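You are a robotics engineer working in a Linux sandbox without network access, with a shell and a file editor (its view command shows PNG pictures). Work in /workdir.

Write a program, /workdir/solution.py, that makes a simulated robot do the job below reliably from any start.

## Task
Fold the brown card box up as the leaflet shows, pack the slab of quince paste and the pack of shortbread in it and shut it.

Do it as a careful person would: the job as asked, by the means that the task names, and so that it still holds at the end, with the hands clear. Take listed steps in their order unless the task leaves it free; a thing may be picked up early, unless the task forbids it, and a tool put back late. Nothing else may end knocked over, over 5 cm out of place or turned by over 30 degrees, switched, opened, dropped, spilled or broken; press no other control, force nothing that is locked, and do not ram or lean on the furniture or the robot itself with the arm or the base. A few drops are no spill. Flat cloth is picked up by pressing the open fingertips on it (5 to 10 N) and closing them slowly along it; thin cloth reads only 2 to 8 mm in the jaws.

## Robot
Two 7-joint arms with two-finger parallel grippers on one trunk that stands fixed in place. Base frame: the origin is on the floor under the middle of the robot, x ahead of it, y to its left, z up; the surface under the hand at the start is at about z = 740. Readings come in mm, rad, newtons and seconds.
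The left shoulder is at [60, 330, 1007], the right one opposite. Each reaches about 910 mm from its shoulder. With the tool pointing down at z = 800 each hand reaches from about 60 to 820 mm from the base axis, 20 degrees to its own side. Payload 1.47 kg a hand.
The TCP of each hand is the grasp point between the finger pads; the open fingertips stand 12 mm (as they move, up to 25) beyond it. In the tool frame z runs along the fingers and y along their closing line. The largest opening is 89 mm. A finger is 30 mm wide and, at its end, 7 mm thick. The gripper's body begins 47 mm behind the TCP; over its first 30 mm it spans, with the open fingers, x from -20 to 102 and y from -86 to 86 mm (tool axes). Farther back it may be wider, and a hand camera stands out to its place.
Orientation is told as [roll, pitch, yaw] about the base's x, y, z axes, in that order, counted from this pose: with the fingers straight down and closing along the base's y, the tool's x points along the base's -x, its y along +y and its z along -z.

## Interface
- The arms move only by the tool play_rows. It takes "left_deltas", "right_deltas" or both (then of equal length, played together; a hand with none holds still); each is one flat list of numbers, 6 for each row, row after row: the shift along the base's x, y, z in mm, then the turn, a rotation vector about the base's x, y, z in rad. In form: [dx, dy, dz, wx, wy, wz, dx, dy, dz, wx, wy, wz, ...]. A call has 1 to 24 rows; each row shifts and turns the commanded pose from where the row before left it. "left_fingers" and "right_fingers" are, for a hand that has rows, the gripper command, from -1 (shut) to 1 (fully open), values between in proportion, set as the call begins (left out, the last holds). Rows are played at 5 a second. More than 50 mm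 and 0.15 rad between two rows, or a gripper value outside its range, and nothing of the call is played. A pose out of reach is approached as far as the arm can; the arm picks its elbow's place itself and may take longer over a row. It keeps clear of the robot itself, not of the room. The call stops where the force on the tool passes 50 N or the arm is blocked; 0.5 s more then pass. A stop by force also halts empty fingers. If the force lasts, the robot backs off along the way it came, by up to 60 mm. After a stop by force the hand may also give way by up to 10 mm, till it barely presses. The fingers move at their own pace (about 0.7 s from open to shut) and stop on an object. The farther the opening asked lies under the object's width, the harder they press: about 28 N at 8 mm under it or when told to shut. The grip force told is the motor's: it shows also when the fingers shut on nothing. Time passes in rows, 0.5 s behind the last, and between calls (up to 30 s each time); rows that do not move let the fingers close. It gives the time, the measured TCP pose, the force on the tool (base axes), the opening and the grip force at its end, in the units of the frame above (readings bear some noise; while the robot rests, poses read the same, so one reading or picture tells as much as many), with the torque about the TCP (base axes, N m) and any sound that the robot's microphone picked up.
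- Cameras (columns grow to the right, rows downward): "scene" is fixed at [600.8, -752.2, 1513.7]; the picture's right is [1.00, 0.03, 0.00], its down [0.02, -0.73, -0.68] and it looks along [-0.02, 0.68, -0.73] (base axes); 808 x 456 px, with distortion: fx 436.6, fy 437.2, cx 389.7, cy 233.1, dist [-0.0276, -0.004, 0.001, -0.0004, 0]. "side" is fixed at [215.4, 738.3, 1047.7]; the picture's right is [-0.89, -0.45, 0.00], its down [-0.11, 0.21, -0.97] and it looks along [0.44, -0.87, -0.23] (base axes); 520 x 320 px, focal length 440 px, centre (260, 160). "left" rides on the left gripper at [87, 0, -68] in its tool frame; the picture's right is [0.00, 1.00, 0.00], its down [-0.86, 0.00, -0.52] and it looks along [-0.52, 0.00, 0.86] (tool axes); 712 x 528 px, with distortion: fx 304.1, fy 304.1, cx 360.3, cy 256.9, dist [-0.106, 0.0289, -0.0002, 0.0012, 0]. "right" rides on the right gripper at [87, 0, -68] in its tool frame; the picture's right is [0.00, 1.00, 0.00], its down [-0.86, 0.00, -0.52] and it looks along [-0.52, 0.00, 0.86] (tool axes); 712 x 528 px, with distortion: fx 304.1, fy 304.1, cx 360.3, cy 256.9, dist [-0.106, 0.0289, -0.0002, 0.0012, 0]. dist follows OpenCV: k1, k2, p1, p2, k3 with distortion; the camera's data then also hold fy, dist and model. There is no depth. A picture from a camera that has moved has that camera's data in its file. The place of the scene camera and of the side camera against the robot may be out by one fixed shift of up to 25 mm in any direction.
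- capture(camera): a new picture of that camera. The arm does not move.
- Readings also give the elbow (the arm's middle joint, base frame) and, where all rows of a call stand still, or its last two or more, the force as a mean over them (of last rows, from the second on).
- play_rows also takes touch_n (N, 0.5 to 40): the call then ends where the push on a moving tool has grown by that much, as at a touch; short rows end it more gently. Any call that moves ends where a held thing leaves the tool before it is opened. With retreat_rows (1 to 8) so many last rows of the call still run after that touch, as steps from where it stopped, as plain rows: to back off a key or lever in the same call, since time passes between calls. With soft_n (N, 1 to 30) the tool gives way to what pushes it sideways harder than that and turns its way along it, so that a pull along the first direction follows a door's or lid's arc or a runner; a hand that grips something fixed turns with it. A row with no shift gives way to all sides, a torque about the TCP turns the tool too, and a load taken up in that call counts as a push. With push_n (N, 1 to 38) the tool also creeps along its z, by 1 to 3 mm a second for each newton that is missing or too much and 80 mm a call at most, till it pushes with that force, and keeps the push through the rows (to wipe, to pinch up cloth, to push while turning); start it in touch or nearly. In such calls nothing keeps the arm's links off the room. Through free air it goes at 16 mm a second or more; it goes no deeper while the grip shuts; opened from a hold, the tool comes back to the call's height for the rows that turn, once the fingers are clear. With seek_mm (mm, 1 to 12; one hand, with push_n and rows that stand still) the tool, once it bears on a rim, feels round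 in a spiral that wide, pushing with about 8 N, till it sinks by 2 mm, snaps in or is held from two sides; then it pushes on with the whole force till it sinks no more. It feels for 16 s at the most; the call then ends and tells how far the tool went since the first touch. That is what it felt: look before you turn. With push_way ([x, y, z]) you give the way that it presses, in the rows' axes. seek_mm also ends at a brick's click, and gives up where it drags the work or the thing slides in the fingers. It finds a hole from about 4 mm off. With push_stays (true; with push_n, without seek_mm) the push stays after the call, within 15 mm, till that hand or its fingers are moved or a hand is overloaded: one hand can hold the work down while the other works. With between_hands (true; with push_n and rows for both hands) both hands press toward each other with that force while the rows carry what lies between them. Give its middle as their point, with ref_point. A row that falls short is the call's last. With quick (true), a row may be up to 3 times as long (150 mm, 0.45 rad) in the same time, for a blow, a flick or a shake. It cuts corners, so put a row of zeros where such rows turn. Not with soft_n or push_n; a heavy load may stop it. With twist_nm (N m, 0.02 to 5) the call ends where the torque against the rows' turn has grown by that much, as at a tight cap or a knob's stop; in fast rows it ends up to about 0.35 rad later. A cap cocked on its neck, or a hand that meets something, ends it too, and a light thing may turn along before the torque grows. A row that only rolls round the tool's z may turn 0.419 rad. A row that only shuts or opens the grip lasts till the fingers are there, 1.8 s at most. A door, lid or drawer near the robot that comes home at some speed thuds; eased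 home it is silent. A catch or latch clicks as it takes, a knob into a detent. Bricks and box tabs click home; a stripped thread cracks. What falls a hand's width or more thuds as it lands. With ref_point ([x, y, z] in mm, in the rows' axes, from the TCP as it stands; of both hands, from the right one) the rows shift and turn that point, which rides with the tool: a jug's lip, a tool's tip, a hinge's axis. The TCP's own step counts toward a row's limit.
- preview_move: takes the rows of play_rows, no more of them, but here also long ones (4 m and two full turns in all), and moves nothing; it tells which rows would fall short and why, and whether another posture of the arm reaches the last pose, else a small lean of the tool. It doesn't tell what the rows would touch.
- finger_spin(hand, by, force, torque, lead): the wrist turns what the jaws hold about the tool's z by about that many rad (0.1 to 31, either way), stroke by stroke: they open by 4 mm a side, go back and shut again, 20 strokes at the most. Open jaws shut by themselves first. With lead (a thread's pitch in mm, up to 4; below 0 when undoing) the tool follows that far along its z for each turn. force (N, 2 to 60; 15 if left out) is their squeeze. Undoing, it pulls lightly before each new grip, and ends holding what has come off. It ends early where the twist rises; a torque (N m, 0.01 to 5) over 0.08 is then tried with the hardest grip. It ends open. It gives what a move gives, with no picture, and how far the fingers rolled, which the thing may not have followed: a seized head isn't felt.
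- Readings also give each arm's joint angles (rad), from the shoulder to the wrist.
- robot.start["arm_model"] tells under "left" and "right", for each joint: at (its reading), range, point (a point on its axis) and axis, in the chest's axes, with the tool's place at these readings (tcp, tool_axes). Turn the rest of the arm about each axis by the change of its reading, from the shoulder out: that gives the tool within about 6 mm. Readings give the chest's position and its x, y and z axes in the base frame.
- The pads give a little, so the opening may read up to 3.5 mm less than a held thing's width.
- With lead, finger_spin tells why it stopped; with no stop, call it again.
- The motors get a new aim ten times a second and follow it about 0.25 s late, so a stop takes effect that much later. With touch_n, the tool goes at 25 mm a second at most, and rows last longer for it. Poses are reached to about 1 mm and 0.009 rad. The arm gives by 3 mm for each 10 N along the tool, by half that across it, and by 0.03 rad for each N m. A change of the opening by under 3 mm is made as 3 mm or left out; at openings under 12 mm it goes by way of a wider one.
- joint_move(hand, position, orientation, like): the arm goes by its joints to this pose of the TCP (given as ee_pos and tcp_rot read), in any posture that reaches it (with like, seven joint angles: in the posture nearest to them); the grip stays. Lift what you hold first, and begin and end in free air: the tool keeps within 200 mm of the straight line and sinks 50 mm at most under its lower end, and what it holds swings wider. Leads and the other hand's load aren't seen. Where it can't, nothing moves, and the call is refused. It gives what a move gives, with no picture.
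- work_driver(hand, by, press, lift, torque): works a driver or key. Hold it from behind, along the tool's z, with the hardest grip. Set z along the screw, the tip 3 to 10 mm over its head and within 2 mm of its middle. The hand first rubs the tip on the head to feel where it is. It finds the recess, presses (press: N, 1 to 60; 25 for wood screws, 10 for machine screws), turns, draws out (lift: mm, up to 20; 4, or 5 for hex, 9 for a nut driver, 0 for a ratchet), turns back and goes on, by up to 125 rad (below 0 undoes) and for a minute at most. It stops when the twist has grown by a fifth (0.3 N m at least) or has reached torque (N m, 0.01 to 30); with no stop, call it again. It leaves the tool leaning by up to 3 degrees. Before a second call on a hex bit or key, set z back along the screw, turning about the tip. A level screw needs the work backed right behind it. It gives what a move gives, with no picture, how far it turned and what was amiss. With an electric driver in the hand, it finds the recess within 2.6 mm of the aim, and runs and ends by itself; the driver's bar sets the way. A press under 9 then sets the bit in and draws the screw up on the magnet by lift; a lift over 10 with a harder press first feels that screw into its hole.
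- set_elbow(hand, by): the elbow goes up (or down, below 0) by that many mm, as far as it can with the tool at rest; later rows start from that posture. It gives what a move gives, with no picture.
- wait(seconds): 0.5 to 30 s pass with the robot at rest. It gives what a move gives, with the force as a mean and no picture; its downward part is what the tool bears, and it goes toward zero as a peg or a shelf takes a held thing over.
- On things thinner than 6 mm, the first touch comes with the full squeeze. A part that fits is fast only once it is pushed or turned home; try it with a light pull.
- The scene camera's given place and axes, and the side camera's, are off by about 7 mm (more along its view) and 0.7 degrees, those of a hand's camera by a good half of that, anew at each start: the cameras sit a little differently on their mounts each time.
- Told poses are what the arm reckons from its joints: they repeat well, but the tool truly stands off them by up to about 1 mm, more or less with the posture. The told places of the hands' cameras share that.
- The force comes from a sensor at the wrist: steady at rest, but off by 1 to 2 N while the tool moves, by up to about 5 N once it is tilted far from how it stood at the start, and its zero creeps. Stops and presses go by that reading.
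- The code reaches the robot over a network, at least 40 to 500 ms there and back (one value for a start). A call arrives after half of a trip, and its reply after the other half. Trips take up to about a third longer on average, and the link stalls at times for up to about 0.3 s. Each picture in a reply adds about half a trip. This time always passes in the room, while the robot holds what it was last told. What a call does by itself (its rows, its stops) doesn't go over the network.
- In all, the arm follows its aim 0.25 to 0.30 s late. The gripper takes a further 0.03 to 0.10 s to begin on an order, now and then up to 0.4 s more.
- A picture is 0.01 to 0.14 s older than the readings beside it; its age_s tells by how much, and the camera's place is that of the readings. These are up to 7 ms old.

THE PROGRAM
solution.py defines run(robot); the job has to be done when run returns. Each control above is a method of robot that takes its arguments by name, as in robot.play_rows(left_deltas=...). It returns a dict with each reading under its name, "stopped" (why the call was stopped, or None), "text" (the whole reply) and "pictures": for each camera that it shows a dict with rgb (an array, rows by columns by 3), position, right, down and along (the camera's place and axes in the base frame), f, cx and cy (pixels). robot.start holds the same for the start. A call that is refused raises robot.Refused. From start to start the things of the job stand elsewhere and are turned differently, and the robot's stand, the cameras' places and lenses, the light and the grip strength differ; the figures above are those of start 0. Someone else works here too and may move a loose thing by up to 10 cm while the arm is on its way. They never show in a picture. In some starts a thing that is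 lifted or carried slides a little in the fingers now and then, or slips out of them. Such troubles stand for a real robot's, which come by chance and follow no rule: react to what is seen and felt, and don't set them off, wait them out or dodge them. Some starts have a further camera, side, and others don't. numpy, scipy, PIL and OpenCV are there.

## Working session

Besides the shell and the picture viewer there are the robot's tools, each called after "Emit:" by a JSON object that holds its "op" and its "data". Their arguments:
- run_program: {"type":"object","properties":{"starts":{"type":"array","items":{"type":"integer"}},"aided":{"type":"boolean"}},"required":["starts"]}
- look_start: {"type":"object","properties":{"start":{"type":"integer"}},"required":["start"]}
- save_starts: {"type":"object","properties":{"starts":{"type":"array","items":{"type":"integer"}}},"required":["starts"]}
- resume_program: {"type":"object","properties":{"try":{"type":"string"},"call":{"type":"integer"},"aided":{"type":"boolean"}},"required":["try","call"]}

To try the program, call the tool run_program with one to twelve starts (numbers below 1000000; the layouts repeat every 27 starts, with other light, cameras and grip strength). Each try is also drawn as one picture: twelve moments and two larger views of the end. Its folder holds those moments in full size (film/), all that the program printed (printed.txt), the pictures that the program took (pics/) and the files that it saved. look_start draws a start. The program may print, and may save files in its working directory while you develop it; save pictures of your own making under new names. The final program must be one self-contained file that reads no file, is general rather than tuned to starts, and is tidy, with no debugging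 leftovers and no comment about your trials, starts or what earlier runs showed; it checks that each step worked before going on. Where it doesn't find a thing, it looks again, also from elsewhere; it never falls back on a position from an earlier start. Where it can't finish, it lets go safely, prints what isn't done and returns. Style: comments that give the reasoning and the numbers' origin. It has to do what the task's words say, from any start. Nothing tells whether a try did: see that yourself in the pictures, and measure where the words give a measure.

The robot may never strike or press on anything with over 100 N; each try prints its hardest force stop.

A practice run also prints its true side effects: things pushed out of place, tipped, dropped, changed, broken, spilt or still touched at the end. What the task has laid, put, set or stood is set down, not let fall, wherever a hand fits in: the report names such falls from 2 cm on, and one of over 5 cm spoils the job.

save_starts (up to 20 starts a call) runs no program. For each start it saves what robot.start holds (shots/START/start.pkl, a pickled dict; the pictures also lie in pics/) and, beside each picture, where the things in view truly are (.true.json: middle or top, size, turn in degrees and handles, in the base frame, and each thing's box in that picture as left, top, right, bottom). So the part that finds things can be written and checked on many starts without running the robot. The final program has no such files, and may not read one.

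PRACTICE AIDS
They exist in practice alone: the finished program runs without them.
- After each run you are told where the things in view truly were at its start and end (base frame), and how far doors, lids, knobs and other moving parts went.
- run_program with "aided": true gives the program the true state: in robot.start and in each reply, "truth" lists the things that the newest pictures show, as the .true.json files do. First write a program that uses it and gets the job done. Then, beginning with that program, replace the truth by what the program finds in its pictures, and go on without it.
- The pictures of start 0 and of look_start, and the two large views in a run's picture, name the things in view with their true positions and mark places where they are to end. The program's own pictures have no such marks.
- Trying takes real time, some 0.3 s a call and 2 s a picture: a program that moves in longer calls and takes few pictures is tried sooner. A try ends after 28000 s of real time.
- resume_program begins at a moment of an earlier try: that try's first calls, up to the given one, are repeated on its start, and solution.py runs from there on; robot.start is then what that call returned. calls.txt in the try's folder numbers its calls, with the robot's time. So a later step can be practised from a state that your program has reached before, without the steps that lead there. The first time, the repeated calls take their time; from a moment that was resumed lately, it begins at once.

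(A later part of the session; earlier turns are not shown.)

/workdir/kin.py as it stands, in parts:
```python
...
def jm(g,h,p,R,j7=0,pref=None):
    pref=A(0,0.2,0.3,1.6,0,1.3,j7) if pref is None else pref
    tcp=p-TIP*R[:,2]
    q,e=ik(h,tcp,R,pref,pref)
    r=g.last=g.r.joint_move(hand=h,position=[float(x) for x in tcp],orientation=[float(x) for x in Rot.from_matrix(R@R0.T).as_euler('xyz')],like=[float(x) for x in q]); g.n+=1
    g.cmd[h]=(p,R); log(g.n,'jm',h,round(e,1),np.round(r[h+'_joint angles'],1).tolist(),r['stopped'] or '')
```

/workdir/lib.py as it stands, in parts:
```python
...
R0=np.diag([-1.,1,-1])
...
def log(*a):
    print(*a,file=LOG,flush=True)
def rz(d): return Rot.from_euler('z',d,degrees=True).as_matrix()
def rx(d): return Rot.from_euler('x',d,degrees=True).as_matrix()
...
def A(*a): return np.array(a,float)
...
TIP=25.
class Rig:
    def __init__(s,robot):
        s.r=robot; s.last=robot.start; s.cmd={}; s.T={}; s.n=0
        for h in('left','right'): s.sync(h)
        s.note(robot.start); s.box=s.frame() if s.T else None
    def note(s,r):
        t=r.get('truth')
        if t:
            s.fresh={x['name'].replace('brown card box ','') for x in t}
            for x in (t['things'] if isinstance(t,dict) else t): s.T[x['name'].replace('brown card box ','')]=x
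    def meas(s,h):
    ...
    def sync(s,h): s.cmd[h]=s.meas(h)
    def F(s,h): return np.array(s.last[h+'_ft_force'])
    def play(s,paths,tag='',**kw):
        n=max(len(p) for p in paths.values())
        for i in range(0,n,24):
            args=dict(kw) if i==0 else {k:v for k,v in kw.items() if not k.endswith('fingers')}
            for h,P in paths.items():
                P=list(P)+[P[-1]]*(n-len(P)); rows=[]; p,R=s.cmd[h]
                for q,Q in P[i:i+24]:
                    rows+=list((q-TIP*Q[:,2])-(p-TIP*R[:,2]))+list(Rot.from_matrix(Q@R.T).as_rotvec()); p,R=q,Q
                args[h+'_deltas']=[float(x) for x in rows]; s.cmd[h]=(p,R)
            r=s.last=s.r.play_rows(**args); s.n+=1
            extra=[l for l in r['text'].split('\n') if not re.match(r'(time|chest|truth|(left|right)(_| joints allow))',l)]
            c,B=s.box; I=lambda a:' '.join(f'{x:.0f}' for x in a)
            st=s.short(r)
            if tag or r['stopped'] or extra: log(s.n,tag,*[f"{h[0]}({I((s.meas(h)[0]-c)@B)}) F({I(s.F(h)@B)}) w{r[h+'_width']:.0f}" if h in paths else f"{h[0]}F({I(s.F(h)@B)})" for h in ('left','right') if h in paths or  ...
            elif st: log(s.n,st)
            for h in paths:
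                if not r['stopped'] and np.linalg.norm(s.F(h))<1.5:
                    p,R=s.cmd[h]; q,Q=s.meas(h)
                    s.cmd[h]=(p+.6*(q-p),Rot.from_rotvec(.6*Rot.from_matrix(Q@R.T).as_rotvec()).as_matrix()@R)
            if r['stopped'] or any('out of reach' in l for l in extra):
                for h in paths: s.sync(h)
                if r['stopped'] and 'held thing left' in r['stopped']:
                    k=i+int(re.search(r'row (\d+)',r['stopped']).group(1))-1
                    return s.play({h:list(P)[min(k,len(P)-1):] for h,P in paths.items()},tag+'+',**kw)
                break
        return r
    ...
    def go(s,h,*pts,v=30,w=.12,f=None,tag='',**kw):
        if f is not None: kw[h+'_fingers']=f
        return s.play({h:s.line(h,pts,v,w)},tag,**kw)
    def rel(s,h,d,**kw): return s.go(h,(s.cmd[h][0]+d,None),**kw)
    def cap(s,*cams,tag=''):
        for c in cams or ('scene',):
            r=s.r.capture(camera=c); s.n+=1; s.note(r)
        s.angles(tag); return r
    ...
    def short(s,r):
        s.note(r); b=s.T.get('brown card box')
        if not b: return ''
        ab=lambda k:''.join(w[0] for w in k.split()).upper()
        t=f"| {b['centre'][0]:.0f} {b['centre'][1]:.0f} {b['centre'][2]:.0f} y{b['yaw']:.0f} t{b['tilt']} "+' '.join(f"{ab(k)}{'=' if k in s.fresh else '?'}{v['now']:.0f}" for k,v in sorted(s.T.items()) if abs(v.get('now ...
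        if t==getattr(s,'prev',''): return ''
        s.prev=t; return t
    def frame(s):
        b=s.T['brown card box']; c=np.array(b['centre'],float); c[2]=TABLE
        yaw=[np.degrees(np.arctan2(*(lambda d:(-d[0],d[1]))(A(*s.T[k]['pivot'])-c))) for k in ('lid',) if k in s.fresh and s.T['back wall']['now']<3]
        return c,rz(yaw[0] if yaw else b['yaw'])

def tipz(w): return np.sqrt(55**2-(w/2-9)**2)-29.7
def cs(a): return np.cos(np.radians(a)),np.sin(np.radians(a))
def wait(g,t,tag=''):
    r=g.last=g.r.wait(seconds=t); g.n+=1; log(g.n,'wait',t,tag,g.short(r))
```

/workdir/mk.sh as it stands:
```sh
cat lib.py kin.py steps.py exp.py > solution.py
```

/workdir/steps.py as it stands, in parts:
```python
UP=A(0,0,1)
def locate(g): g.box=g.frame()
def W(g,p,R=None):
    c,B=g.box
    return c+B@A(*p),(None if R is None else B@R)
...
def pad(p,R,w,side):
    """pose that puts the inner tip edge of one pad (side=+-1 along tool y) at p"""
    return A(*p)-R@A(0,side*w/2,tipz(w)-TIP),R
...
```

```bash
cd /workdir && cat kin.py steps.py exp.py && cat last.sh && cat geom.py
```

```text
# --- kinematics: xArm7 at zero angles (right arm; the left one is its mirror image in y)
AX=np.array([[0,0,1],[0,1,0],[0,0,1],[0,1,0],[0,0,1],[0,1,0],[0,0,1]],float)
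PT=np.array([[0,0,0],[0,0,0],[0,0,293],[52.5,0,293],[-25,0,635.5],[-25,0,635.5],[-101,0,732.5]],float)
TCP0=A(-101,0,882.3); TOOL0=np.diag([-1.,-1,1])
QLO=A(-3.054,-2.024,-3.054,-.052,-3.054,-1.658,-3.054); QHI=A(3.054,2.059,3.054,3.159,3.054,3.106,3.054)
SH=A(60,-330,1007); MIR=np.diag([1.,-1,1])
def rodr(a,t):
    K=np.array([[0,-a[2],a[1]],[a[2],0,-a[0]],[-a[1],a[0],0]]); return np.eye(3)+np.sin(t)*K+(1-np.cos(t))*K@K
def fk(q):
    R=np.eye(3);p=SH.copy();ax=[];pt=[]
    for a,o,t in zip(AX,PT,q):
        ax.append(R@a);pt.append(R@o+p);Q=rodr(a,t);p=p+R@(o-Q@o);R=R@Q
    return R@TCP0+p,R@TOOL0,np.array(ax),np.array(pt)
def canon(h,p,R): return (p,R) if h=='right' else (MIR@p,MIR@R@MIR)
def ik(h,p,R,q0,pref=None,it=60):
    p,R=canon(h,p,R); q=np.array(q0,float); pref=q.copy() if pref is None else pref
    for i in range(it):
        x,Q,ax,pt=fk(q); e=np.r_[(p-x)/300,Rot.from_matrix(R@Q.T).as_rotvec()]
        J=np.vstack([np.cross(ax,x-pt).T/300,ax.T]); Ji=J.T@np.linalg.inv(J@J.T+(1e-4+.05*e@e)*np.eye(6))
        d=Ji@e+(.15 if i<it-15 else 0)*(np.eye(7)-Ji@J)@(pref-q)
        q=np.clip(q+d*min(1,.4/max(1e-9,abs(d).max())),QLO+.03,QHI-.03)
    return q,np.linalg.norm(e)*300
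def jm(g,h,p,R,j7=0,pref=None):
    pref=A(0,0.2,0.3,1.6,0,1.3,j7) if pref is None else pref
    tcp=p-TIP*R[:,2]
    q,e=ik(h,tcp,R,pref,pref)
    r=g.last=g.r.joint_move(hand=h,position=[float(x) for x in tcp],orientation=[float(x) for x in Rot.from_matrix(R@R0.T).as_euler('xyz')],like=[float(x) for x in q]); g.n+=1
    g.cmd[h]=(p,R); log(g.n,'jm',h,round(e,1),np.round(r[h+'_joint angles'],1).tolist(),r['stopped'] or '')
UP=A(0,0,1)
def locate(g): g.box=g.frame()
def W(g,p,R=None):
    c,B=g.box
    return c+B@A(*p),(None if R is None else B@R)
def opening(w): return w/44.5-1
def pad(p,R,w,side):
    """pose that puts the inner tip edge of one pad (side=+-1 along tool y) at p"""
    return A(*p)-R@A(0,side*w/2,tipz(w)-TIP),R
def hold(g,h,p,R,w=0,n=25):
    drop=15*abs(R[2,0])+(w/2+7)*abs(R[2,1])
    at=lambda z:W(g,A(p[0],p[1],3+drop+z)+R[:,2]*(TIP-tipz(w)),R)
    g.go(h,at(80),f=opening(w)); g.go(h,at(7),v=15)
    g.go(h,at(-8),touch_n=3,v=2)
    g.go(h,*[g.cmd[h]]*6,push_n=n,push_way=[0,0,-1],push_stays=True,tag='hold'); g.sync(h)
    locate(g)
def unhold(g,h,z=90):
    g.sync(h); g.rel(h,A(0,0,z),v=20)
def panel(g,h,hinge,out,L,psi,top,r=42,table=True,dwell=12,first=(24,),tilt=5):
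    """lift a flat panel by its edge with the outer pad, fold it to `top` degrees"""
    n=A(*out,0); o=A(*hinge,0)
    R=Rot.from_rotvec(np.radians(tilt)*np.cross(UP,n)).as_matrix()@rz(psi)@R0; side=np.sign(R[:,1]@n)
    P=lambda d,z:W(g,*pad(o+d*n+z*UP,R,89,side))
    arc=lambda a,r,dz=0:P(r*cs(a)[0]+1.5*cs(a)[1],1.5+r*cs(a)[1]-1.5*cs(a)[0]+dz)
    g.go(h,P(L+9,90),f=1); g.go(h,P(L+9,6),v=15)
    g.go(h,P(L+9,-3),touch_n=3,v=1,tag='table')
    z0=g.cmd[h][0][2]-P(0,0)[0][2]
    nw=g.box[1]@n
    g.rel(h,-16*nw+(.3*UP if z0>-2 else 0),touch_n=3,v=1,tag='edge')
    p0=g.cmd[h][0]
    g.go(h,*[(p0-nw*(3.5+.06*a+L*(1-cs(a)[0]))+UP*L*cs(a)[1],None) for a in range(0,first[0]+1,4)],v=2.5,tag='lift')
    g.go(h,P(L+6,20),P(L+6,z0+1),v=10,tag='set')
    g.go(h,*[arc(a,L-1,-8) for a in range(10,46,5)],P(.43*L,.58*L),P(.25*L,r-2),*[arc(b,r) for b in np.linspace(90,top,7)],v=6,tag='fold')
    wait(g,dwell)
    g.go(h,*[arc(b,r) for b in np.linspace(top,85,5)],P(25,r),P(25,90),v=12,tag='done')
    locate(g)
def ear(g,h,su,sv,R,top,z=24,r=36,dwell=12):
    H=A(su*91,sv*83.2,z)
    def P(a,gap=0):
        d=A(-su*cs(a)[1],sv*cs(a)[0],0); n=A(su*cs(a)[0],sv*cs(a)[1],0)
        off=1.5+15*abs(n@R[:,0])+9*abs(n@R[:,1])
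        return W(g,H+r*d+(off+gap)*n,R)
    up=lambda P:(P[0]+A(0,0,60),P[1])
    g.go(h,up(P(0,14)),f=-1); g.go(h,P(0,14),v=15)
    g.go(h,*[P(a) for a in np.linspace(0,top,16)],tag='ear')
    wait(g,dwell)
    g.go(h,*[P(a) for a in np.linspace(top,70,6)],up(P(70,5)),v=15,tag='done')
    locate(g)
def run(robot):
    g=Rig(robot)
    jm(g,'right',A(520,-420,950),rz(90)@R0,1.7); jm(g,'left',A(520,330,950),rz(270)@R0,1.7)
    g.cap('scene'); locate(g)
    hold(g,'left',(0,55),rx(-22)@rz(270)@R0,40,28)
    panel(g,'right',(86.6,-45),(1,0),55,90,143)
    panel(g,'right',(-86.6,-45),(-1,0),55,90,143)
    for su in(-1,1): ear(g,'right',su,-1,rz(90)@R0,150)
    g.cap('side')
#!/bin/bash
d=$(ls -d /workdir/runs/* | sort -V | tail -1); echo $d; tail -n ${1:-200} $d/log.txt | cut -c1-${2:-260}; tail -n 8 $d/printed.txt
import numpy as np, cv2
from scipy.spatial import ConvexHull
from scipy.spatial.transform import Rotation as Rot
from PIL import Image
A=lambda *a:np.array(a,float)
R0=np.diag([-1.,1,-1])
rx=lambda d:Rot.from_euler('x',d,degrees=True).as_matrix()
ry=lambda d:Rot.from_euler('y',d,degrees=True).as_matrix()
rz=lambda d:Rot.from_euler('z',d,degrees=True).as_matrix()
def tipz(w): return np.sqrt(55**2-(w/2-9)**2)-29.7
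def sym(p): return p+[(-u,v) for u,v in p[::-1]]
PAN={'base':(None,None,None,sym([(86.6,-86.6),(86.6,86.6)])),
 'FW':('base',(0,-86.6),(-1,0),sym([(86.6,-141.5),(86.6,-86.6)])),'WT':('FW',(0,-141.5),(-1,0),sym([(82,-148.6),(82,-141.5)])),
 'IW':('WT',(0,-148.6),(-1,0),sym([(79,-201),(82,-148.6)])),'BW':('base',(0,86.6),(1,0),sym([(86.6,86.6),(86.6,141.5)])),
 'L':('BW',(0,141.5),(1,0),sym([(82,141.5),(82,304.6)])),'LF':('L',(0,304.6),(1,0),sym([(77,304.6),(65,351)]))}
for n,s in(('L',-1),('R',1)):
    m=lambda P:[(s*u,v) for u,v in P]
    PAN[n+'S']=('base',(s*86.6,0),(0,-s),m([(86.6,-83.2),(141.5,-83.2),(141.5,83.2),(86.6,83.2)]))
    for e,t in(('FE',-1),('BE',1)): PAN[n+e]=(n+'S',(0,t*83.2),(t,0),m([(89,t*83.2),(140,t*83.2),(140,t*123),(130,t*142),(89,t*142)]))
    PAN[n+'LW']=('L',(s*82,0),(0,-s),m([(82,148),(92,155),(108,174),(125,200),(125,281),(82,298)]))
def frames(ang):
    F={}
    for k,(par,o,a,P) in PAN.items():
        if par is None: F[k]=(np.eye(3),A(0,0,1.5)); continue
        R,p=F[par];o=A(*o,0);Q=Rot.from_rotvec(np.radians(ang.get(k,0))*A(*a,0)).as_matrix()
        F[k]=(R@Q,p+R@(o-Q@o))
    return F
def box(ang):
    return {k:np.array([(u,v,z) for u,v in PAN[k][3] for z in(-1.5,1.5)])@R.T+p for k,(R,p) in frames(ang).items()}
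def cub(x,y,z): return np.array([(a,b,c) for a in x for b in y for c in z],float)
def cyl(r,z,c=(0,0)): return np.array([(c[0]+r*np.cos(t),c[1]+r*np.sin(t),k) for t in np.arange(12)*np.pi/6 for k in z])
def grip(p,R,w,name='h',tip=25):
    """p: point `tip` mm beyond the TCP"""
    t=tipz(w);h=w/2;G={}
    for s,n in((1,'+'),(-1,'-')):
        pr=lambda x,P:np.array([(a,s*y,z) for y,z in P for a in(-x,x)])
        G['pad'+n]=pr(15,[(h,t),(h+7,t),(h+12,t-38),(h,t-38)])
        G['fing'+n]=pr(13,[(h+4,t-38),(h+12,t-30),(h+33,t-58),(h+30,t-68),(h+5,t-52)])
        G['knuck'+n]=pr(8,[(h+20,t-57),(h+33,t-58),(min(86,h+52),t-72),(min(86,h+52),t-82),(38,-98),(28,-90)])
        G['inner'+n]=pr(14,[(h+5,t-46),(h+16,t-44),(26,-78),(14,-76)])
    G['body']=np.vstack([cub((-20,20),(-32,32),(-47,)),cub((-33,33),(-50,50),(-95,)),cyl(38,(-150,))])
    G['wrist']=cyl(42,(-150,-290)); G['cam']=cub((70,102),(-13,13),(-84,-50)); G['black']=cub((-60,-33),(-25,25),(-78,-126))
    G['stalk']=np.vstack([cub((76,84),(-5,5),(-80,-72)),cub((30,38),(-5,5),(-120,-110))])
    return {name+k:(V-A(0,0,tip))@R.T+p for k,V in G.items()}
def samp(V):
    H=ConvexHull(V);E={tuple(sorted((s[i],s[(i+1)%3]))) for s in H.simplices for i in range(3)}
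    return np.vstack([np.linspace(V[a],V[b],int(np.linalg.norm(V[a]-V[b])/2)+2) for a,b in E]),H.equations
def clear(X,Y,lim=12):
    SX={k:samp(V) for k,V in X.items()};SY={k:samp(V) for k,V in Y.items()};out=[]
    for a,(P,E) in SX.items():
        for b,(Q,F) in SY.items():
            if (np.maximum(P.min(0)-Q.max(0),Q.min(0)-P.max(0))>lim).any(): continue
            d=min((P@F[:,:3].T+F[:,3]).max(1).min(),(Q@E[:,:3].T+E[:,3]).max(1).min())
            if d<lim: out.append((round(float(d),1),a,b))
    return sorted(out)
def low(X): return sorted((round(float(V[:,2].min()),1),k) for k,V in X.items())[:4]
def draw(parts,az,el,c=(0,0,50),s=1.2,W=560,H=420):
    M=rx(el-90)@rz(az);im=np.full((H,W,3),235,'u1');zb=np.full((H,W),-1e9);yy,xx=np.mgrid[:H,:W]
    for k,V in parts.items():
        col=A(200,150,100) if k in PAN else A(90,120,220) if k[0]=='l' else A(90,190,110) if k[0]=='r' else A(200,80,80)
        X=(V-A(*c))@M.T*s;X=np.c_[W/2+X[:,0],H/2-X[:,1],X[:,2]];Hh=ConvexHull(X)
        for t,e in zip(Hh.simplices,Hh.equations):
            if e[2]<=1e-3: continue
            m=np.zeros((H,W),'u1');cv2.fillConvexPoly(m,np.round(X[t,:2]*16).astype('i4'),1,8,4)
            z=np.clip(-(e[0]*xx+e[1]*yy+e[3])/e[2],X[t,2].min(),X[t,2].max());m=(m>0)&(z>zb);zb[m]=z[m];im[m]=col*(.45+.55*max(0,e[:3]@A(.35,-.45,.82)))
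    edge=np.abs(cv2.Laplacian(np.maximum(zb,-500),cv2.CV_64F))>3;im[edge]=im[edge]//2
    return im
def show(ims,nc=3,f='pics/m.png'):
    ims=ims+[0*ims[0]]*(-len(ims)%nc);Image.fromarray(np.vstack([np.hstack(ims[i:i+nc]) for i in range(0,len(ims),nc)])).save(f)
```

```bash
cd /workdir && ./last.sh 60 && ls runs && cat runs/015_start17/calls.txt | cut -c1-150 | head -40
```

```text
/workdir/runs/015_start17
1 jm right 0.0 [-0.0, -0.0, -0.2, 2.0, 0.0, 1.1, 1.4] 
2 jm left 0.0 [0.1, -0.0, -0.1, 2.1, 0.0, 1.1, 1.6] 
   ANG  [559.0, -123.0, 741.0] 1.0 0 {}
4 | 559 -123 741 y1 t0 
6  l(0 55 8) F(0 -0 1) w40 TOUCH 
7 hold l(3 53 7) F(-7 6 27) w43  | 561 -125 741 y2 t0 
9 | 562 -125 741 y2 t0 
10 table lF(-6 5 27) r(106 -44 -9) F(-1 -0 1) w89 TOUCH 
11 edge lF(-6 5 26) r(97 -44 -9) F(1 -0 2) w89 TOUCH 
12 lift lF(-6 4 27) r(87 -44 13) F(-0 -0 0) w89  | 561 -126 741 y1 t0 
13 set lF(-6 4 28) r(103 -45 -7) F(-0 0 1) w89  
14 fold lF(-6 4 27) r(23 -45 30) F(-1 0 0) w89  
15 fold lF(-6 4 27) r(9 -45 19) F(-0 0 1) w89  
16 wait 12  | 561 -127 741 y1 t0 
17 done lF(-6 3 27) r(66 -45 81) F(-0 0 0) w89  | 562 -127 741 y1 t0 
20 table lF(-5 3 27) r(-106 -45 -8) F(-0 0 0) w89 TOUCH 
21 edge lF(-5 3 27) r(-104 -45 -8) F(0 -0 1) w89 TOUCH 
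22 lift lF(-5 3 27) r(-95 -46 14) F(-0 0 -0) w89  
23 set lF(-5 3 27) r(-102 -45 -7) F(-0 0 0) w89  
24 fold lF(-5 3 27) r(-24 -44 31) F(-0 -0 0) w89  
25 fold lF(-5 3 27) r(-9 -44 20) F(-0 0 0) w89  
26 wait 12  
27 done lF(-6 4 28) r(-66 -46 81) F(-0 0 0) w89  
30 ear lF(-6 3 28) r(-58 -60 24) F(-0 -0 0) w0  
31 wait 12  
32 done lF(-5 3 28) r(-65 -118 84) F(-1 -0 0) w0  
34 | 563 -127 741 y1 t0 
35 ear lF(-5 3 28) r(58 -60 23) F(-0 -0 -0) w0  
36 wait 12  
37 done lF(-5 3 28) r(65 -117 84) F(-0 0 0) w0  
   ANG  [563.0, -127.0, 741.0] 1.0 0 {}
003_start0
004_start9
005_start9
006_start9
007_start9
008_start9
009_start9
010_start9
011_start9
012_start9
013_start9
014_start9
015_start17
1 5.1 s joint_move
2 10.7 s joint_move
3 10.9 s capture
4 14.6 s play_rows
5 16.3 s play_rows
6 18.2 s play_rows
7 20.1 s play_rows
8 23.2 s play_rows
9 25.3 s play_rows
10 28.3 s play_rows
11 31.3 s play_rows
12 34.8 s play_rows
13 36.4 s play_rows
14 42.0 s play_rows
15 43.9 s play_rows
16 56.6 s wait
17 60.3 s play_rows
18 62.4 s play_rows
19 64.3 s play_rows
20 66.4 s play_rows
21 67.6 s play_rows
22 71.2 s play_rows
23 72.5 s play_rows
24 78.8 s play_rows
25 80.8 s play_rows
26 93.5 s wait
27 97.2 s play_rows
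28 98.7 s play_rows
29 100.3 s play_rows
30 104.2 s play_rows
31 116.9 s wait
32 119.8 s play_rows
33 121.9 s play_rows
34 123.5 s play_rows
35 127.4 s play_rows
36 140.1 s wait
37 143.0 s play_rows
38 143.2 s capture
```

View /workdir/start0/pics/000_scene.png

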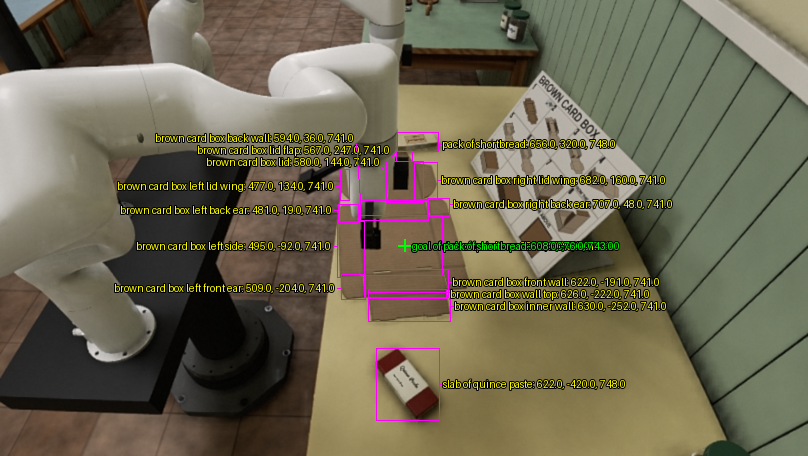

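```bash
cd /workdir && python3 - <<'E'
import re
s=open('lib.py').read()
s=s.replace("""c,B=s.box; I=lambda a:' '.join(f'{x:.0f}' for x in a)""","""c,B=s.box; I=lambda a:' '.join(f'{x:.{s.dec}f}' for x in a)""").replace("class Rig:\n","class Rig:\n    dec=0\n")
open('lib.py','w').write(s)
E
cat > exp.py <<'E'
def run(robot):
    g=Rig(robot); g.dec=1; locate(g)
    h='right'; n=A(1,0,0); o=A(86.6,-45,0); L=55
    R=Rot.from_rotvec(np.radians(5)*np.cross(UP,n)).as_matrix()@rz(90)@R0; side=np.sign(R[:,1]@n)
    P=lambda d,z:W(g,*pad(o+d*n+z*UP,R,89,side))
    log('pad0',(P(L,0)[0]-g.box[0])@g.box[1])
    nw=g.box[1]@n
    g.go(h,P(L+5,-3),touch_n=3,v=1,tag='table')
    g.go(h,g.cmd[h],tag='still')
    g.rel(h,.7*UP,tag='up')
    g.go(h,*[g.cmd[h]]*6,push_n=8,push_way=list(-nw),tag='push'); g.sync(h)
    for i in range(5):
        g.rel(h,5*UP,v=1,push_n=8,push_way=list(-nw),tag='lift'); g.sync(h)
E
sh mk.sh
```

```text
(no output)
```

Emit:
{"op": "resume_program", "data": {"try": "015_start17", "call": 9, "aided": true}}

```text
start 17: the program ran to its end; ended at 41 s after 9 calls; force stops 0; side effects: treat box is still touched; picture: runs/016_start17/film.png
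truly, at the start (base frame, mm): brown card box middle [559.0, -123.0, 741.0], turned 1.0 degrees; slab of quince paste middle [694.0, -493.0, 748.0], turned 51.0 degrees; brown card box inside top [559.0, -121.0, 743.0], turned 1.0 degrees; pack of shortbread middle [600.0, 328.0, 748.0], turned 31.0 degrees; brown card box left lid wing middle [450.0, 101.0, 741.0], turned to 0.0 degrees (shut 90.0, open 0.0); brown card box lid middle [553.0, 100.0, 741.0], turned to 0.0 degrees (shut 90.0, open 0.0); brown card box left back ear middle [442.0, -14.0, 741.0], turned to 0.0 degrees (shut 90.0, open 0.0); brown card box back wall middle [556.0, -9.0, 741.0], turned to -0.0 degrees (shut 90.0, open 0.0); brown card box lid flap middle [551.0, 204.0, 741.0], turned to 0.0 degrees (shut 90.0, open 0.0); brown card box left front ear middle [448.0, -239.0, 741.0], turned to -0.0 degrees (shut 90.0, open 0.0); brown card box left side middle [445.0, -126.0, 741.0], turned to -0.0 degrees (shut 90.0, open 0.0); brown card box right lid wing middle [657.0, 106.0, 741.0], turned to 0.0 degrees (shut 90.0, open 0.0); brown card box front wall middle [562.0, -237.0, 741.0], turned to -0.0 degrees (shut 90.0, open 0.0); brown card box wall top middle [563.0, -268.0, 741.0], turned to -0.0 degrees (shut 90.0, open 0.0); brown card box right back ear middle [670.0, -8.0, 741.0], turned to 0.0 degrees (shut 90.0, open 0.0); brown card box inner wall middle [564.0, -299.0, 741.0], turned to -0.0 degrees (shut 90.0, open 0.0)
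truly, at the end (base frame, mm): brown card box middle [561.0, -127.0, 741.0], turned 1.0 degrees; slab of quince paste middle [694.0, -493.0, 748.0], turned 51.0 degrees; brown card box inside top [561.0, -125.0, 743.0], turned 1.0 degrees; pack of shortbread middle [600.0, 328.0, 748.0], turned 31.0 degrees; brown card box back wall middle [559.0, -13.0, 742.0], turned to 0.2 degrees (shut 90.0, open 0.0); brown card box right side middle [675.0, -126.0, 742.0], turned to 0.1 degrees (shut 90.0, open 0.0); brown card box right front ear middle [676.0, -238.0, 742.0], turned to -0.0 degrees (shut 90.0, open 0.0); brown card box front wall middle [562.0, -241.0, 742.0], turned to 0.0 degrees (shut 90.0, open 0.0); brown card box right back ear middle [673.0, -13.0, 742.0], turned to 0.1 degrees (shut 90.0, open 0.0); brown card box left back ear middle [445.0, -15.0, 742.0], turned to 0.1 degrees (shut 90.0, open 0.0); brown card box wall top middle [562.0, -272.0, 742.0], turned to -0.0 degrees (shut 90.0, open 0.0); brown card box left side middle [446.0, -128.0, 742.0], turned to 0.1 degrees (shut 90.0, open 0.0); brown card box inner wall middle [562.0, -302.0, 742.0], turned to -0.0 degrees (shut 90.0, open 0.0); brown card box lid middle [558.0, 96.0, 742.0], turned to -0.2 degrees (shut 90.0, open 0.0); brown card box right lid wing middle [662.0, 101.0, 742.0], turned to -0.0 degrees (shut 90.0, open 0.0); brown card box left lid wing middle [455.0, 99.0, 742.0], turned to 0.0 degrees (shut 90.0, open 0.0)
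truly, parts that move: brown card box left lid wing turns from 90 (shut) to 0 (open) degrees: 0 at the start, 0 to 0 on the way, 0 at the end; brown card box lid turns from 90 (shut) to 0 (open) degrees: 0 at the start, -0.2 to 0 on the way, -0.2 at the end; brown card box left back ear turns from 90 (shut) to 0 (open) degrees: 0 at the start, 0 to 0.1 on the way, 0.1 at the end; brown card box back wall turns from 90 (shut) to 0 (open) degrees: -0 at the start, -0 to 0.2 on the way, 0.2 at the end; brown card box lid flap turns from 90 (shut) to 0 (open) degrees: 0 at the start, 0 to 0 on the way, 0 at the end; brown card box left front ear turns from 90 (shut) to 0 (open) degrees: -0 at the start, -0 to -0 on the way, -0 at the end; brown card box left side turns from 90 (shut) to 0 (open) degrees: -0 at the start, -0 to 0.1 on the way, 0.1 at the end; brown card box right lid wing turns from 90 (shut) to 0 (open) degrees: 0 at the start, 0 to 0 on the way, -0 at the end
```

```bash
cd /workdir && ./last.sh 60
```

```text
/workdir/runs/016_start17
pad0 [ 96.2 -45.   -8.8]
1 table lF(-6.4 5.4 26.7) r(102.3 -44.3 -9.5) F(-0.3 0.5 3.2) w89  | 562 -125 741 y2 t0 
2 still lF(-6.2 5.2 26.5) r(102.3 -44.3 -9.5) F(-0.2 0.5 3.2) w89  
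3 up lF(-6.2 5.1 26.5) r(102.1 -44.3 -9.4) F(-0.5 0.5 2.9) w89  
4 push lF(-6.4 4.5 26.7) r(95.1 -46.9 -8.9) F(7.3 -0.4 0.5) w89  | 561 -126 741 y1 t0 
5 lift lF(-6.3 4.0 26.4) r(94.1 -47.6 -4.9) F(8.0 -0.7 -0.2) w89  | 561 -126 741 y1 t0 RS=5
6 lift lF(-6.2 3.9 26.4) r(93.1 -48.5 -0.5) F(7.3 -1.3 -1.3) w89  | 561 -127 741 y1 t0 RS=10
7 lift lF(-6.4 4.0 26.4) r(91.8 -48.3 4.2) F(7.2 -2.2 -1.3) w89  | 561 -127 741 y1 t0 RS=13
8 lift lF(-5.7 3.8 26.9) r(81.3 -45.0 9.3) F(-0.3 0.0 0.5) w89  | 561 -127 741 y1 t0 
9 lift lF(-5.9 3.8 27.0) r(63.7 -44.9 14.8) F(-0.6 0.1 0.6) w89  
```

```bash
cd /workdir && cat > exp.py <<'E'
def stroke(g,h,hinge,out,L,psi,tilt=4,N=9,step=5,top=40):
    n=A(*out,0); o=A(*hinge,0)
    R=Rot.from_rotvec(np.radians(tilt)*np.cross(UP,n)).as_matrix()@rz(psi)@R0; side=np.sign(R[:,1]@n)
    P=lambda d,z:W(g,*pad(o+d*n+z*UP,R,89,side))
    nw=g.box[1]@n
    g.go(h,P(L+5,60),f=1); g.go(h,P(L+5,5),v=15)
    g.go(h,P(L+5,-3),touch_n=2,v=1,tag='table')
    g.go(h,*[g.cmd[h]]*5,push_n=N,push_way=list(-nw),tag='push')
    p0,R=g.cmd[h]
    g.go(h,*[(p0-nw*L*(1-cs(a)[0])+UP*L*cs(a)[1],None) for a in np.arange(step,top+1,step)],push_n=N,push_way=list(-nw),tag='lift'); g.sync(h)
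    g.rel(h,A(0,0,30)+nw*20,tag='off')
def run(robot):
    g=Rig(robot); g.dec=1; locate(g)
    h='right'
    stroke(g,h,(86.6,-45),(1,0),55,90)
    stroke(g,h,(-86.6,-45),(-1,0),55,90,step=8,N=12)
    stroke(g,h,(0,-148.6),(0,-1),52,180,step=5,N=9)
E
sh mk.sh
```

```text
(no output)
```

Emit:
{"op": "resume_program", "data": {"try": "015_start17", "call": 9, "aided": true}}

```text
start 17: the program ran to its end; ended at 60 s after 18 calls; force stops 0; side effects: treat box is still touched; picture: runs/017_start17/film.png
truly, at the start (base frame, mm): brown card box middle [559.0, -123.0, 741.0], turned 1.0 degrees; slab of quince paste middle [694.0, -493.0, 748.0], turned 51.0 degrees; brown card box inside top [559.0, -121.0, 743.0], turned 1.0 degrees; pack of shortbread middle [600.0, 328.0, 748.0], turned 31.0 degrees; brown card box left lid wing middle [450.0, 101.0, 741.0], turned to 0.0 degrees (shut 90.0, open 0.0); brown card box lid middle [553.0, 100.0, 741.0], turned to 0.0 degrees (shut 90.0, open 0.0); brown card box left back ear middle [442.0, -14.0, 741.0], turned to 0.0 degrees (shut 90.0, open 0.0); brown card box back wall middle [556.0, -9.0, 741.0], turned to -0.0 degrees (shut 90.0, open 0.0); brown card box lid flap middle [551.0, 204.0, 741.0], turned to 0.0 degrees (shut 90.0, open 0.0); brown card box left front ear middle [448.0, -239.0, 741.0], turned to -0.0 degrees (shut 90.0, open 0.0); brown card box left side middle [445.0, -126.0, 741.0], turned to -0.0 degrees (shut 90.0, open 0.0); brown card box right lid wing middle [657.0, 106.0, 741.0], turned to 0.0 degrees (shut 90.0, open 0.0); brown card box front wall middle [562.0, -237.0, 741.0], turned to -0.0 degrees (shut 90.0, open 0.0); brown card box wall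 top middle [563.0, -268.0, 741.0], turned to -0.0 degrees (shut 90.0, open 0.0); brown card box right back ear middle [670.0, -8.0, 741.0], turned to 0.0 degrees (shut 90.0, open 0.0); brown card box inner wall middle [564.0, -299.0, 741.0], turned to -0.0 degrees (shut 90.0, open 0.0)
truly, at the end (base frame, mm): brown card box middle [566.0, -127.0, 741.0], turned 2.0 degrees; slab of quince paste middle [694.0, -493.0, 748.0], turned 51.0 degrees; brown card box inside top [566.0, -125.0, 743.0], turned 2.0 degrees; pack of shortbread middle [600.0, 328.0, 748.0], turned 31.0 degrees; brown card box back wall middle [563.0, -12.0, 742.0], turned to 0.2 degrees (shut 90.0, open 0.0); brown card box wall top middle [571.0, -272.0, 742.0], turned to -0.6 degrees (shut 90.0, open 0.0); brown card box inner wall middle [572.0, -302.0, 742.0], turned to -0.6 degrees (shut 90.0, open 0.0); brown card box front wall middle [570.0, -241.0, 742.0], turned to 0.6 degrees (shut 90.0, open 0.0); brown card box left back ear middle [449.0, -17.0, 742.0], turned to 0.1 degrees (shut 90.0, open 0.0); brown card box right back ear middle [677.0, -11.0, 742.0], turned to 0.1 degrees (shut 90.0, open 0.0); brown card box left side middle [452.0, -130.0, 742.0], turned to 0.2 degrees (shut 90.0, open 0.0); brown card box right side middle [681.0, -123.0, 742.0], turned to 0.3 degrees (shut 90.0, open 0.0); brown card box left front ear middle [456.0, -242.0, 742.0], turned to 0.0 degrees (shut 90.0, open 0.0); brown card box right front ear middle [684.0, -236.0, 742.0], turned to -0.0 degrees (shut 90.0, open 0.0); brown card box lid middle [560.0, 97.0, 742.0], turned to -0.3 degrees (shut 90.0, open 0.0); brown card box left lid wing middle [457.0, 97.0, 742.0], turned to -0.0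 degrees (shut 90.0, open 0.0)
truly, parts that move: brown card box left lid wing turns from 90 (shut) to 0 (open) degrees: 0 at the start, 0 to 0 on the way, -0 at the end; brown card box lid turns from 90 (shut) to 0 (open) degrees: 0 at the start, -0.3 to 0 on the way, -0.3 at the end; brown card box left back ear turns from 90 (shut) to 0 (open) degrees: 0 at the start, 0 to 0.1 on the way, 0.1 at the end; brown card box back wall turns from 90 (shut) to 0 (open) degrees: -0 at the start, -0 to 0.3 on the way, 0.2 at the end; brown card box lid flap turns from 90 (shut) to 0 (open) degrees: 0 at the start, 0 to 0 on the way, 0 at the end; brown card box left front ear turns from 90 (shut) to 0 (open) degrees: -0 at the start, -0 to -0 on the way, 0 at the end; brown card box left side turns from 90 (shut) to 0 (open) degrees: -0 at the start, -0 to 0.2 on the way, 0.2 at the end; brown card box right lid wing turns from 90 (shut) to 0 (open) degrees: 0 at the start, 0 to 0 on the way, -0 at the end
```

```bash
cd /workdir && ./last.sh 60
```

```text
/workdir/runs/017_start17
1 | 562 -125 741 y2 t0 
3 table lF(-6.1 5.1 26.5) r(100.7 -45.6 -9.3) F(-0.3 0.1 0.5) w89 TOUCH 
4 push lF(-6.2 4.0 26.4) r(94.6 -47.8 -6.8) F(8.1 -1.2 -0.3) w89  | 561 -126 741 y1 t0 RS=3
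5 lift lF(-5.7 3.3 27.0) r(66.3 -45.2 25.8) F(-0.4 0.2 0.2) w89  | 561 -127 741 y1 t0 
6 off lF(-5.9 3.4 27.1) r(85.4 -45.7 55.4) F(-0.6 0.0 0.2) w89  
9 table lF(-5.8 3.2 26.9) r(-100.8 -44.5 -9.6) F(0.1 0.5 1.4) w89 TOUCH 
10 push lF(-4.0 2.8 27.0) r(-93.9 -45.9 -10.3) F(-9.9 -2.4 6.2) w89  | 564 -127 741 y1 t0 
11 lift lF(-3.7 2.4 27.7) r(-67.1 -45.1 26.0) F(-0.3 -0.1 0.1) w89  | 566 -127 741 y2 t0 
12 off lF(-3.8 2.3 27.9) r(-88.4 -44.7 55.7) F(-0.4 0.0 0.1) w89  
15 table lF(-3.8 2.4 27.9) r(-0.4 -160.4 -9.6) F(-0.4 -0.2 0.4) w89 TOUCH 
16 push lF(-3.8 2.6 28.0) r(0.7 -158.0 -9.8) F(-0.8 -8.9 0.6) w89  
17 lift lF(-3.8 2.6 28.0) r(0.6 -148.9 25.1) F(-1.2 -9.1 2.6) w89  | 566 -127 741 y2 t0 FW=5 IW=13 WT=14
18 off lF(-3.8 2.5 28.1) r(-0.2 -161.0 54.3) F(-0.5 -0.1 0.2) w89  | 566 -127 741 y2 t0 
```

```bash
cd /workdir && python3 - <<'E'
s=open('lib.py').read()
s=s.replace("""{v['now']:.0f}" for k,v in sorted""","""{v['now']:.{s.dec}f}" for k,v in sorted""")
open('lib.py','w').write(s)
E
cat > exp.py <<'E'
def stroke(g,h,hinge,out,L,psi,tilt=4,N=9,step=2,top=20):
    n=A(*out,0); o=A(*hinge,0)
    R=Rot.from_rotvec(np.radians(tilt)*np.cross(UP,n)).as_matrix()@rz(psi)@R0; side=np.sign(R[:,1]@n)
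    P=lambda d,z:W(g,*pad(o+d*n+z*UP,R,89,side))
    nw=g.box[1]@n
    g.go(h,P(L+5,60),f=1); g.go(h,P(L+5,5),v=15)
    g.go(h,P(L+5,-3),touch_n=2,v=1,tag='table')
    g.go(h,*[g.cmd[h]]*8,push_n=4,push_way=[0,0,-1],tag='press')
    g.go(h,*[g.cmd[h]]*8,push_n=N,push_way=list(-nw),tag='push')
    for i in range(12):
        p0,R=g.cmd[h]
        g.go(h,*[(p0+UP*step,None)]*4,push_n=N,push_way=list(-nw),tag='lift')
        if abs(g.F(h)@nw)<2: break
    g.sync(h)
    g.rel(h,A(0,0,30)+nw*20,tag='off')
def run(robot):
    g=Rig(robot); g.dec=1; locate(g)
    h='right'
    stroke(g,h,(86.6,-20),(1,0),55,90,N=15)
    stroke(g,h,(-86.6,-20),(-1,0),55,90,N=6)
E
sh mk.sh
```

```text
(no output)
```

Emit:
{"op": "resume_program", "data": {"try": "015_start17", "call": 9, "aided": true}}

```text
start 17: the program ran to its end; ended at 79 s after 31 calls; force stops 0; side effects: treat box is still touched; picture: runs/018_start17/film.png
truly, at the start (base frame, mm): brown card box middle [559.0, -123.0, 741.0], turned 1.0 degrees; slab of quince paste middle [694.0, -493.0, 748.0], turned 51.0 degrees; brown card box inside top [559.0, -121.0, 743.0], turned 1.0 degrees; pack of shortbread middle [600.0, 328.0, 748.0], turned 31.0 degrees; brown card box left lid wing middle [450.0, 101.0, 741.0], turned to 0.0 degrees (shut 90.0, open 0.0); brown card box lid middle [553.0, 100.0, 741.0], turned to 0.0 degrees (shut 90.0, open 0.0); brown card box left back ear middle [442.0, -14.0, 741.0], turned to 0.0 degrees (shut 90.0, open 0.0); brown card box back wall middle [556.0, -9.0, 741.0], turned to -0.0 degrees (shut 90.0, open 0.0); brown card box lid flap middle [551.0, 204.0, 741.0], turned to 0.0 degrees (shut 90.0, open 0.0); brown card box left front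 ear middle [448.0, -239.0, 741.0], turned to -0.0 degrees (shut 90.0, open 0.0); brown card box left side middle [445.0, -126.0, 741.0], turned to -0.0 degrees (shut 90.0, open 0.0); brown card box right lid wing middle [657.0, 106.0, 741.0], turned to 0.0 degrees (shut 90.0, open 0.0); brown card box front wall middle [562.0, -237.0, 741.0], turned to -0.0 degrees (shut 90.0, open 0.0); brown card box wall top middle [563.0, -268.0, 741.0], turned to -0.0 degrees (shut 90.0, open 0.0); brown card box right back ear middle [670.0, -8.0, 741.0], turned to 0.0 degrees (shut 90.0, open 0.0); brown card box inner wall middle [564.0, -299.0, 741.0], turned to -0.0 degrees (shut 90.0, open 0.0)
truly, at the end (base frame, mm): brown card box middle [563.0, -129.0, 741.0], turned 0.0 degrees; slab of quince paste middle [694.0, -493.0, 748.0], turned 51.0 degrees; brown card box inside top [563.0, -127.0, 743.0], turned 0.0 degrees; pack of shortbread middle [600.0, 328.0, 748.0], turned 31.0 degrees; brown card box back wall middle [562.0, -14.0, 742.0], turned to 0.3 degrees (shut 90.0, open 0.0); brown card box left side middle [448.0, -129.0, 742.0], turned to 0.6 degrees (shut 90.0, open 0.0); brown card box left front ear middle [449.0, -241.0, 742.0], turned to -0.0 degrees (shut 90.0, open 0.0); brown card box right back ear middle [676.0, -16.0, 747.0], turned to 0.1 degrees (shut 90.0, open 0.0); brown card box left back ear middle [448.0, -16.0, 742.0], turned to 0.1 degrees (shut 90.0, open 0.0); brown card box right side middle [676.0, -128.0, 747.0], turned to 10.9 degrees (shut 90.0, open 0.0); brown card box front wall middle [563.0, -243.0, 742.0], turned to 0.1 degrees (shut 90.0, open 0.0); brown card box lid middle [562.0, 95.0, 742.0], turned to -0.3 degrees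 (shut 90.0, open 0.0); brown card box wall top middle [563.0, -274.0, 742.0], turned to -0.0 degrees (shut 90.0, open 0.0); brown card box right lid wing middle [666.0, 98.0, 742.0], turned to -0.0 degrees (shut 90.0, open 0.0); brown card box left lid wing middle [459.0, 98.0, 742.0], turned to -0.0 degrees (shut 90.0, open 0.0); brown card box inner wall middle [563.0, -304.0, 742.0], turned to -0.0 degrees (shut 90.0, open 0.0)
truly, parts that move: brown card box left lid wing turns from 90 (shut) to 0 (open) degrees: 0 at the start, 0 to 0 on the way, -0 at the end; brown card box lid turns from 90 (shut) to 0 (open) degrees: 0 at the start, -0.3 to 0 on the way, -0.3 at the end; brown card box left back ear turns from 90 (shut) to 0 (open) degrees: 0 at the start, 0 to 0.1 on the way, 0.1 at the end; brown card box back wall turns from 90 (shut) to 0 (open) degrees: -0 at the start, -0 to 0.3 on the way, 0.3 at the end; brown card box lid flap turns from 90 (shut) to 0 (open) degrees: 0 at the start, 0 to 0 on the way, 0 at the end; brown card box left front ear turns from 90 (shut) to 0 (open) degrees: -0 at the start, -0 to -0 on the way, -0 at the end; brown card box left side turns from 90 (shut) to 0 (open) degrees: -0 at the start, -0 to 7.5 on the way, 0.6 at the end; brown card box right lid wing turns from 90 (shut) to 0 (open) degrees: 0 at the start, 0 to 0 on the way, -0 at the end
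```

```bash
cd /workdir && ./last.sh 60
```

```text
/workdir/runs/018_start17
1 | 562 -125 741 y2 t0 
3 table lF(-6.1 5.2 26.5) r(101.4 -20.1 -9.3) F(-0.4 0.3 0.5) w89 TOUCH 
4 press lF(-5.9 4.9 26.3) r(102.5 -20.2 -10.5) F(-0.1 -0.1 3.6) w89  
5 push lF(-6.2 3.5 27.5) r(93.0 -25.1 -9.5) F(13.7 -2.2 0.6) w89  | 559 -127 741 y0 t0 
6 lift lF(-6.8 3.7 27.7) r(92.0 -25.8 -6.7) F(14.1 -3.0 0.6) w89  | 559 -127 741 y0 t0 RS=4.2
7 lift lF(-7.0 3.6 27.7) r(91.5 -26.2 -5.2) F(14.3 -3.4 0.1) w89  | 558 -128 741 y0 t0 RS=5.7
8 lift lF(-7.1 3.6 27.8) r(90.5 -26.4 -2.8) F(14.3 -4.1 0.4) w89  | 558 -128 741 y0 t0 RS=8.5
9 lift lF(-7.3 3.7 28.0) r(90.3 -26.4 -1.1) F(13.2 -4.4 0.5) w89  | 558 -128 741 y0 t0 RS=10.2
10 lift lF(-7.5 3.8 28.1) r(89.4 -26.7 1.3) F(15.3 -3.6 0.3) w89  | 557 -128 741 y-1 t0 RS=12.7
11 lift lF(-7.7 3.6 28.0) r(88.6 -26.8 2.4) F(14.9 -4.3 0.2) w89  | 557 -128 741 y-1 t0 RS=13.9
12 lift lF(-7.8 3.8 28.1) r(88.0 -27.0 4.7) F(13.9 -3.9 0.5) w89  | 557 -128 741 y-1 t0 RS=16.3
13 lift lF(-7.9 3.7 28.1) r(87.0 -27.2 7.3) F(14.0 -4.2 1.0) w89  | 557 -128 741 y-1 t0 RS=19.4
14 lift lF(-7.9 3.7 28.0) r(86.4 -27.1 9.5) F(13.6 -4.5 1.4) w89  | 557 -128 741 y-1 t0 RS=21.8
15 lift lF(-7.8 3.7 27.9) r(84.9 -27.1 12.4) F(13.5 -3.9 2.3) w89  | 557 -128 741 y-1 t0 RS=25.2
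16 lift lF(-7.8 3.6 27.9) r(83.3 -26.9 15.2) F(14.0 -4.8 3.4) w89  | 557 -128 741 y-1 t0 RS=28.8
17 lift lF(-7.9 3.7 28.0) r(81.8 -26.9 17.6) F(13.7 -5.1 4.3) w89  | 557 -128 741 y-1 t0 RS=31.8
18 off lF(-7.6 3.7 27.8) r(92.0 -20.1 40.9) F(-0.4 0.0 0.4) w89  | 557 -128 741 y-1 t0 RS=10.9
21 table lF(-6.2 2.6 27.1) r(-102.7 -19.3 -9.4) F(0.1 -0.1 0.1) w89 TOUCH | 558 -128 741 y-1 t0 RS=10.9
22 press lF(-5.9 2.2 26.7) r(-102.5 -19.2 -9.8) F(-0.8 0.1 4.4) w89  
23 push lF(-5.5 2.1 26.4) r(-100.9 -19.0 -10.2) F(-5.7 -0.6 4.7) w89  
24 lift lF(-5.2 1.8 26.4) r(-100.4 -19.1 -10.1) F(-5.4 0.1 2.6) w89  
25 lift lF(-4.7 1.9 26.3) r(-99.4 -19.7 -9.0) F(-5.2 -0.4 0.3) w89  | 559 -128 741 y0 t0 RS=10.9
26 lift lF(-4.7 2.0 27.3) r(-98.0 -20.2 -7.7) F(-5.0 -0.4 -0.9) w89  | 560 -128 741 y0 t0 LS=2.6 RS=10.9
27 lift lF(-4.4 1.6 27.1) r(-97.0 -20.6 -5.4) F(-4.6 -0.5 -0.9) w89  | 561 -129 741 y0 t0 LS=4.8 RS=10.9
28 lift lF(-3.9 1.5 26.6) r(-96.2 -20.8 -4.4) F(-5.7 -1.6 -0.7) w89  | 562 -129 741 y0 t0 LS=6.1 RS=10.9
29 lift lF(-3.6 1.1 26.5) r(-95.2 -20.9 -2.6) F(-5.1 -1.4 -1.1) w89  | 562 -129 741 y0 t0 LS=7.5 RS=10.9
30 lift lF(-3.7 1.2 26.5) r(-86.7 -19.2 2.8) F(-0.4 -0.2 0.1) w89  | 563 -129 741 y0 t0 RS=10.9
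31 off lF(-3.8 1.6 27.8) r(-106.6 -19.7 32.7) F(-0.2 0.0 -0.5) w89  
```

```bash
cd /workdir
cat > steps.py <<'E'
UP=A(0,0,1)
def locate(g): g.box=g.frame()
def W(g,p,R=None):
    c,B=g.box
    return c+B@A(*p),(None if R is None else B@R)
def opening(w): return w/44.5-1
def pad(p,R,w,side):
    """pose that puts the inner tip edge of one pad (side=+-1 along tool y) at p"""
    return A(*p)-R@A(0,side*w/2,tipz(w)-TIP),R
def hold(g,h,p,R,w=0,n=35):
    drop=15*abs(R[2,0])+(w/2+7)*abs(R[2,1])
    at=lambda z:W(g,A(p[0],p[1],3+drop+z)+R[:,2]*(TIP-tipz(w)),R)
    g.go(h,at(80),f=opening(w)); g.go(h,at(7),v=15)
    g.go(h,at(-8),touch_n=3,v=2)
    g.go(h,*[g.cmd[h]]*6,push_n=n,push_way=[0,0,-1],push_stays=True,tag='hold')
    for i in range(2):
        d=g.F(h)*A(1,1,0)*.4
        g.go(h,*[(g.cmd[h][0]+d,None)]*4,push_n=n,push_way=[0,0,-1],push_stays=True,tag='null')
    g.sync(h)
    locate(g)
def unhold(g,h,z=90):
    g.sync(h); g.rel(h,A(0,0,z),v=20)
def prise(g,h,o,n,L,R,N=15,top=42):
    side=np.sign(R[:,1]@n)
    P=lambda d,z:W(g,*pad(o+d*n+z*UP,R,89,side))
    nw=g.box[1]@n
    g.go(h,P(L+6,80),f=1); g.go(h,P(L+6,5),v=15)
    g.go(h,P(L+6,-3),touch_n=2,v=1,tag='table')
    g.go(h,*[g.cmd[h]]*7,push_n=N,push_way=list(-nw),tag='push')
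    p0=g.cmd[h][0]
    g.go(h,*[(p0-nw*L*(1-cs(a)[0])+UP*L*cs(a)[1],None) for a in np.linspace(0,top,15)[1:]],push_n=N,push_way=list(-nw),tag='lift')
    g.sync(h); locate(g)
def panel(g,h,hinge,out,L,psi,top,r=42,dwell=12,tilt=4,N=15):
    """lift a flat panel by its edge with the outer pad, fold it to `top` degrees"""
    n=A(*out,0); o=A(*hinge,0)
    R=Rot.from_rotvec(np.radians(tilt)*np.cross(UP,n)).as_matrix()@rz(psi)@R0; side=np.sign(R[:,1]@n)
    P=lambda d,z:W(g,*pad(o+d*n+z*UP,R,89,side))
    arc=lambda a,r,dz=0:P(r*cs(a)[0]+1.5*cs(a)[1],1.5+r*cs(a)[1]-1.5*cs(a)[0]+dz)
    prise(g,h,o,n,L,R,N)
    g.go(h,P(L+8,36),P(L+8,5),v=10,tag='set')
    g.go(h,*[arc(a,L-1,-10) for a in range(15,46,5)],P(.43*L,.58*L),P(.25*L,r-2),*[arc(b,r) for b in np.linspace(90,top,7)],v=7,tag='fold')
    wait(g,dwell)
    g.go(h,*[arc(b,r) for b in np.linspace(top,85,5)],P(25,r),P(25,90),v=12,tag='done')
    locate(g)
def ear(g,h,su,sv,R,top,z=24,r=36,dwell=12):
    H=A(su*91,sv*83.2,z)
    def P(a,gap=0):
        d=A(-su*cs(a)[1],sv*cs(a)[0],0); n=A(su*cs(a)[0],sv*cs(a)[1],0)
        off=1.5+15*abs(n@R[:,0])+9*abs(n@R[:,1])
        return W(g,H+r*d+(off+gap)*n,R)
    up=lambda P:(P[0]+A(0,0,60),P[1])
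    g.go(h,up(P(0,14)),f=-1); g.go(h,P(0,14),v=15)
    g.go(h,*[P(a) for a in np.linspace(0,top,16)],tag='ear')
    wait(g,dwell)
    g.go(h,*[P(a) for a in np.linspace(top,70,6)],up(P(70,5)),v=15,tag='done')
    locate(g)
E
cat > exp.py <<'E'
def run(robot):
    g=Rig(robot)
    jm(g,'right',A(520,-420,950),rz(90)@R0,1.7); jm(g,'left',A(520,330,950),rz(270)@R0,1.7)
    g.cap('scene'); locate(g)
    hold(g,'left',(0,45),rx(-25)@rz(270)@R0,40,35)
    panel(g,'right',(86.6,-45),(1,0),55,90,143)
    panel(g,'right',(-86.6,-45),(-1,0),55,90,143)
    for su in(-1,1): ear(g,'right',su,-1,rz(90)@R0,150)
    g.cap('side')
E
sh mk.sh
```

```text
(no output)
```

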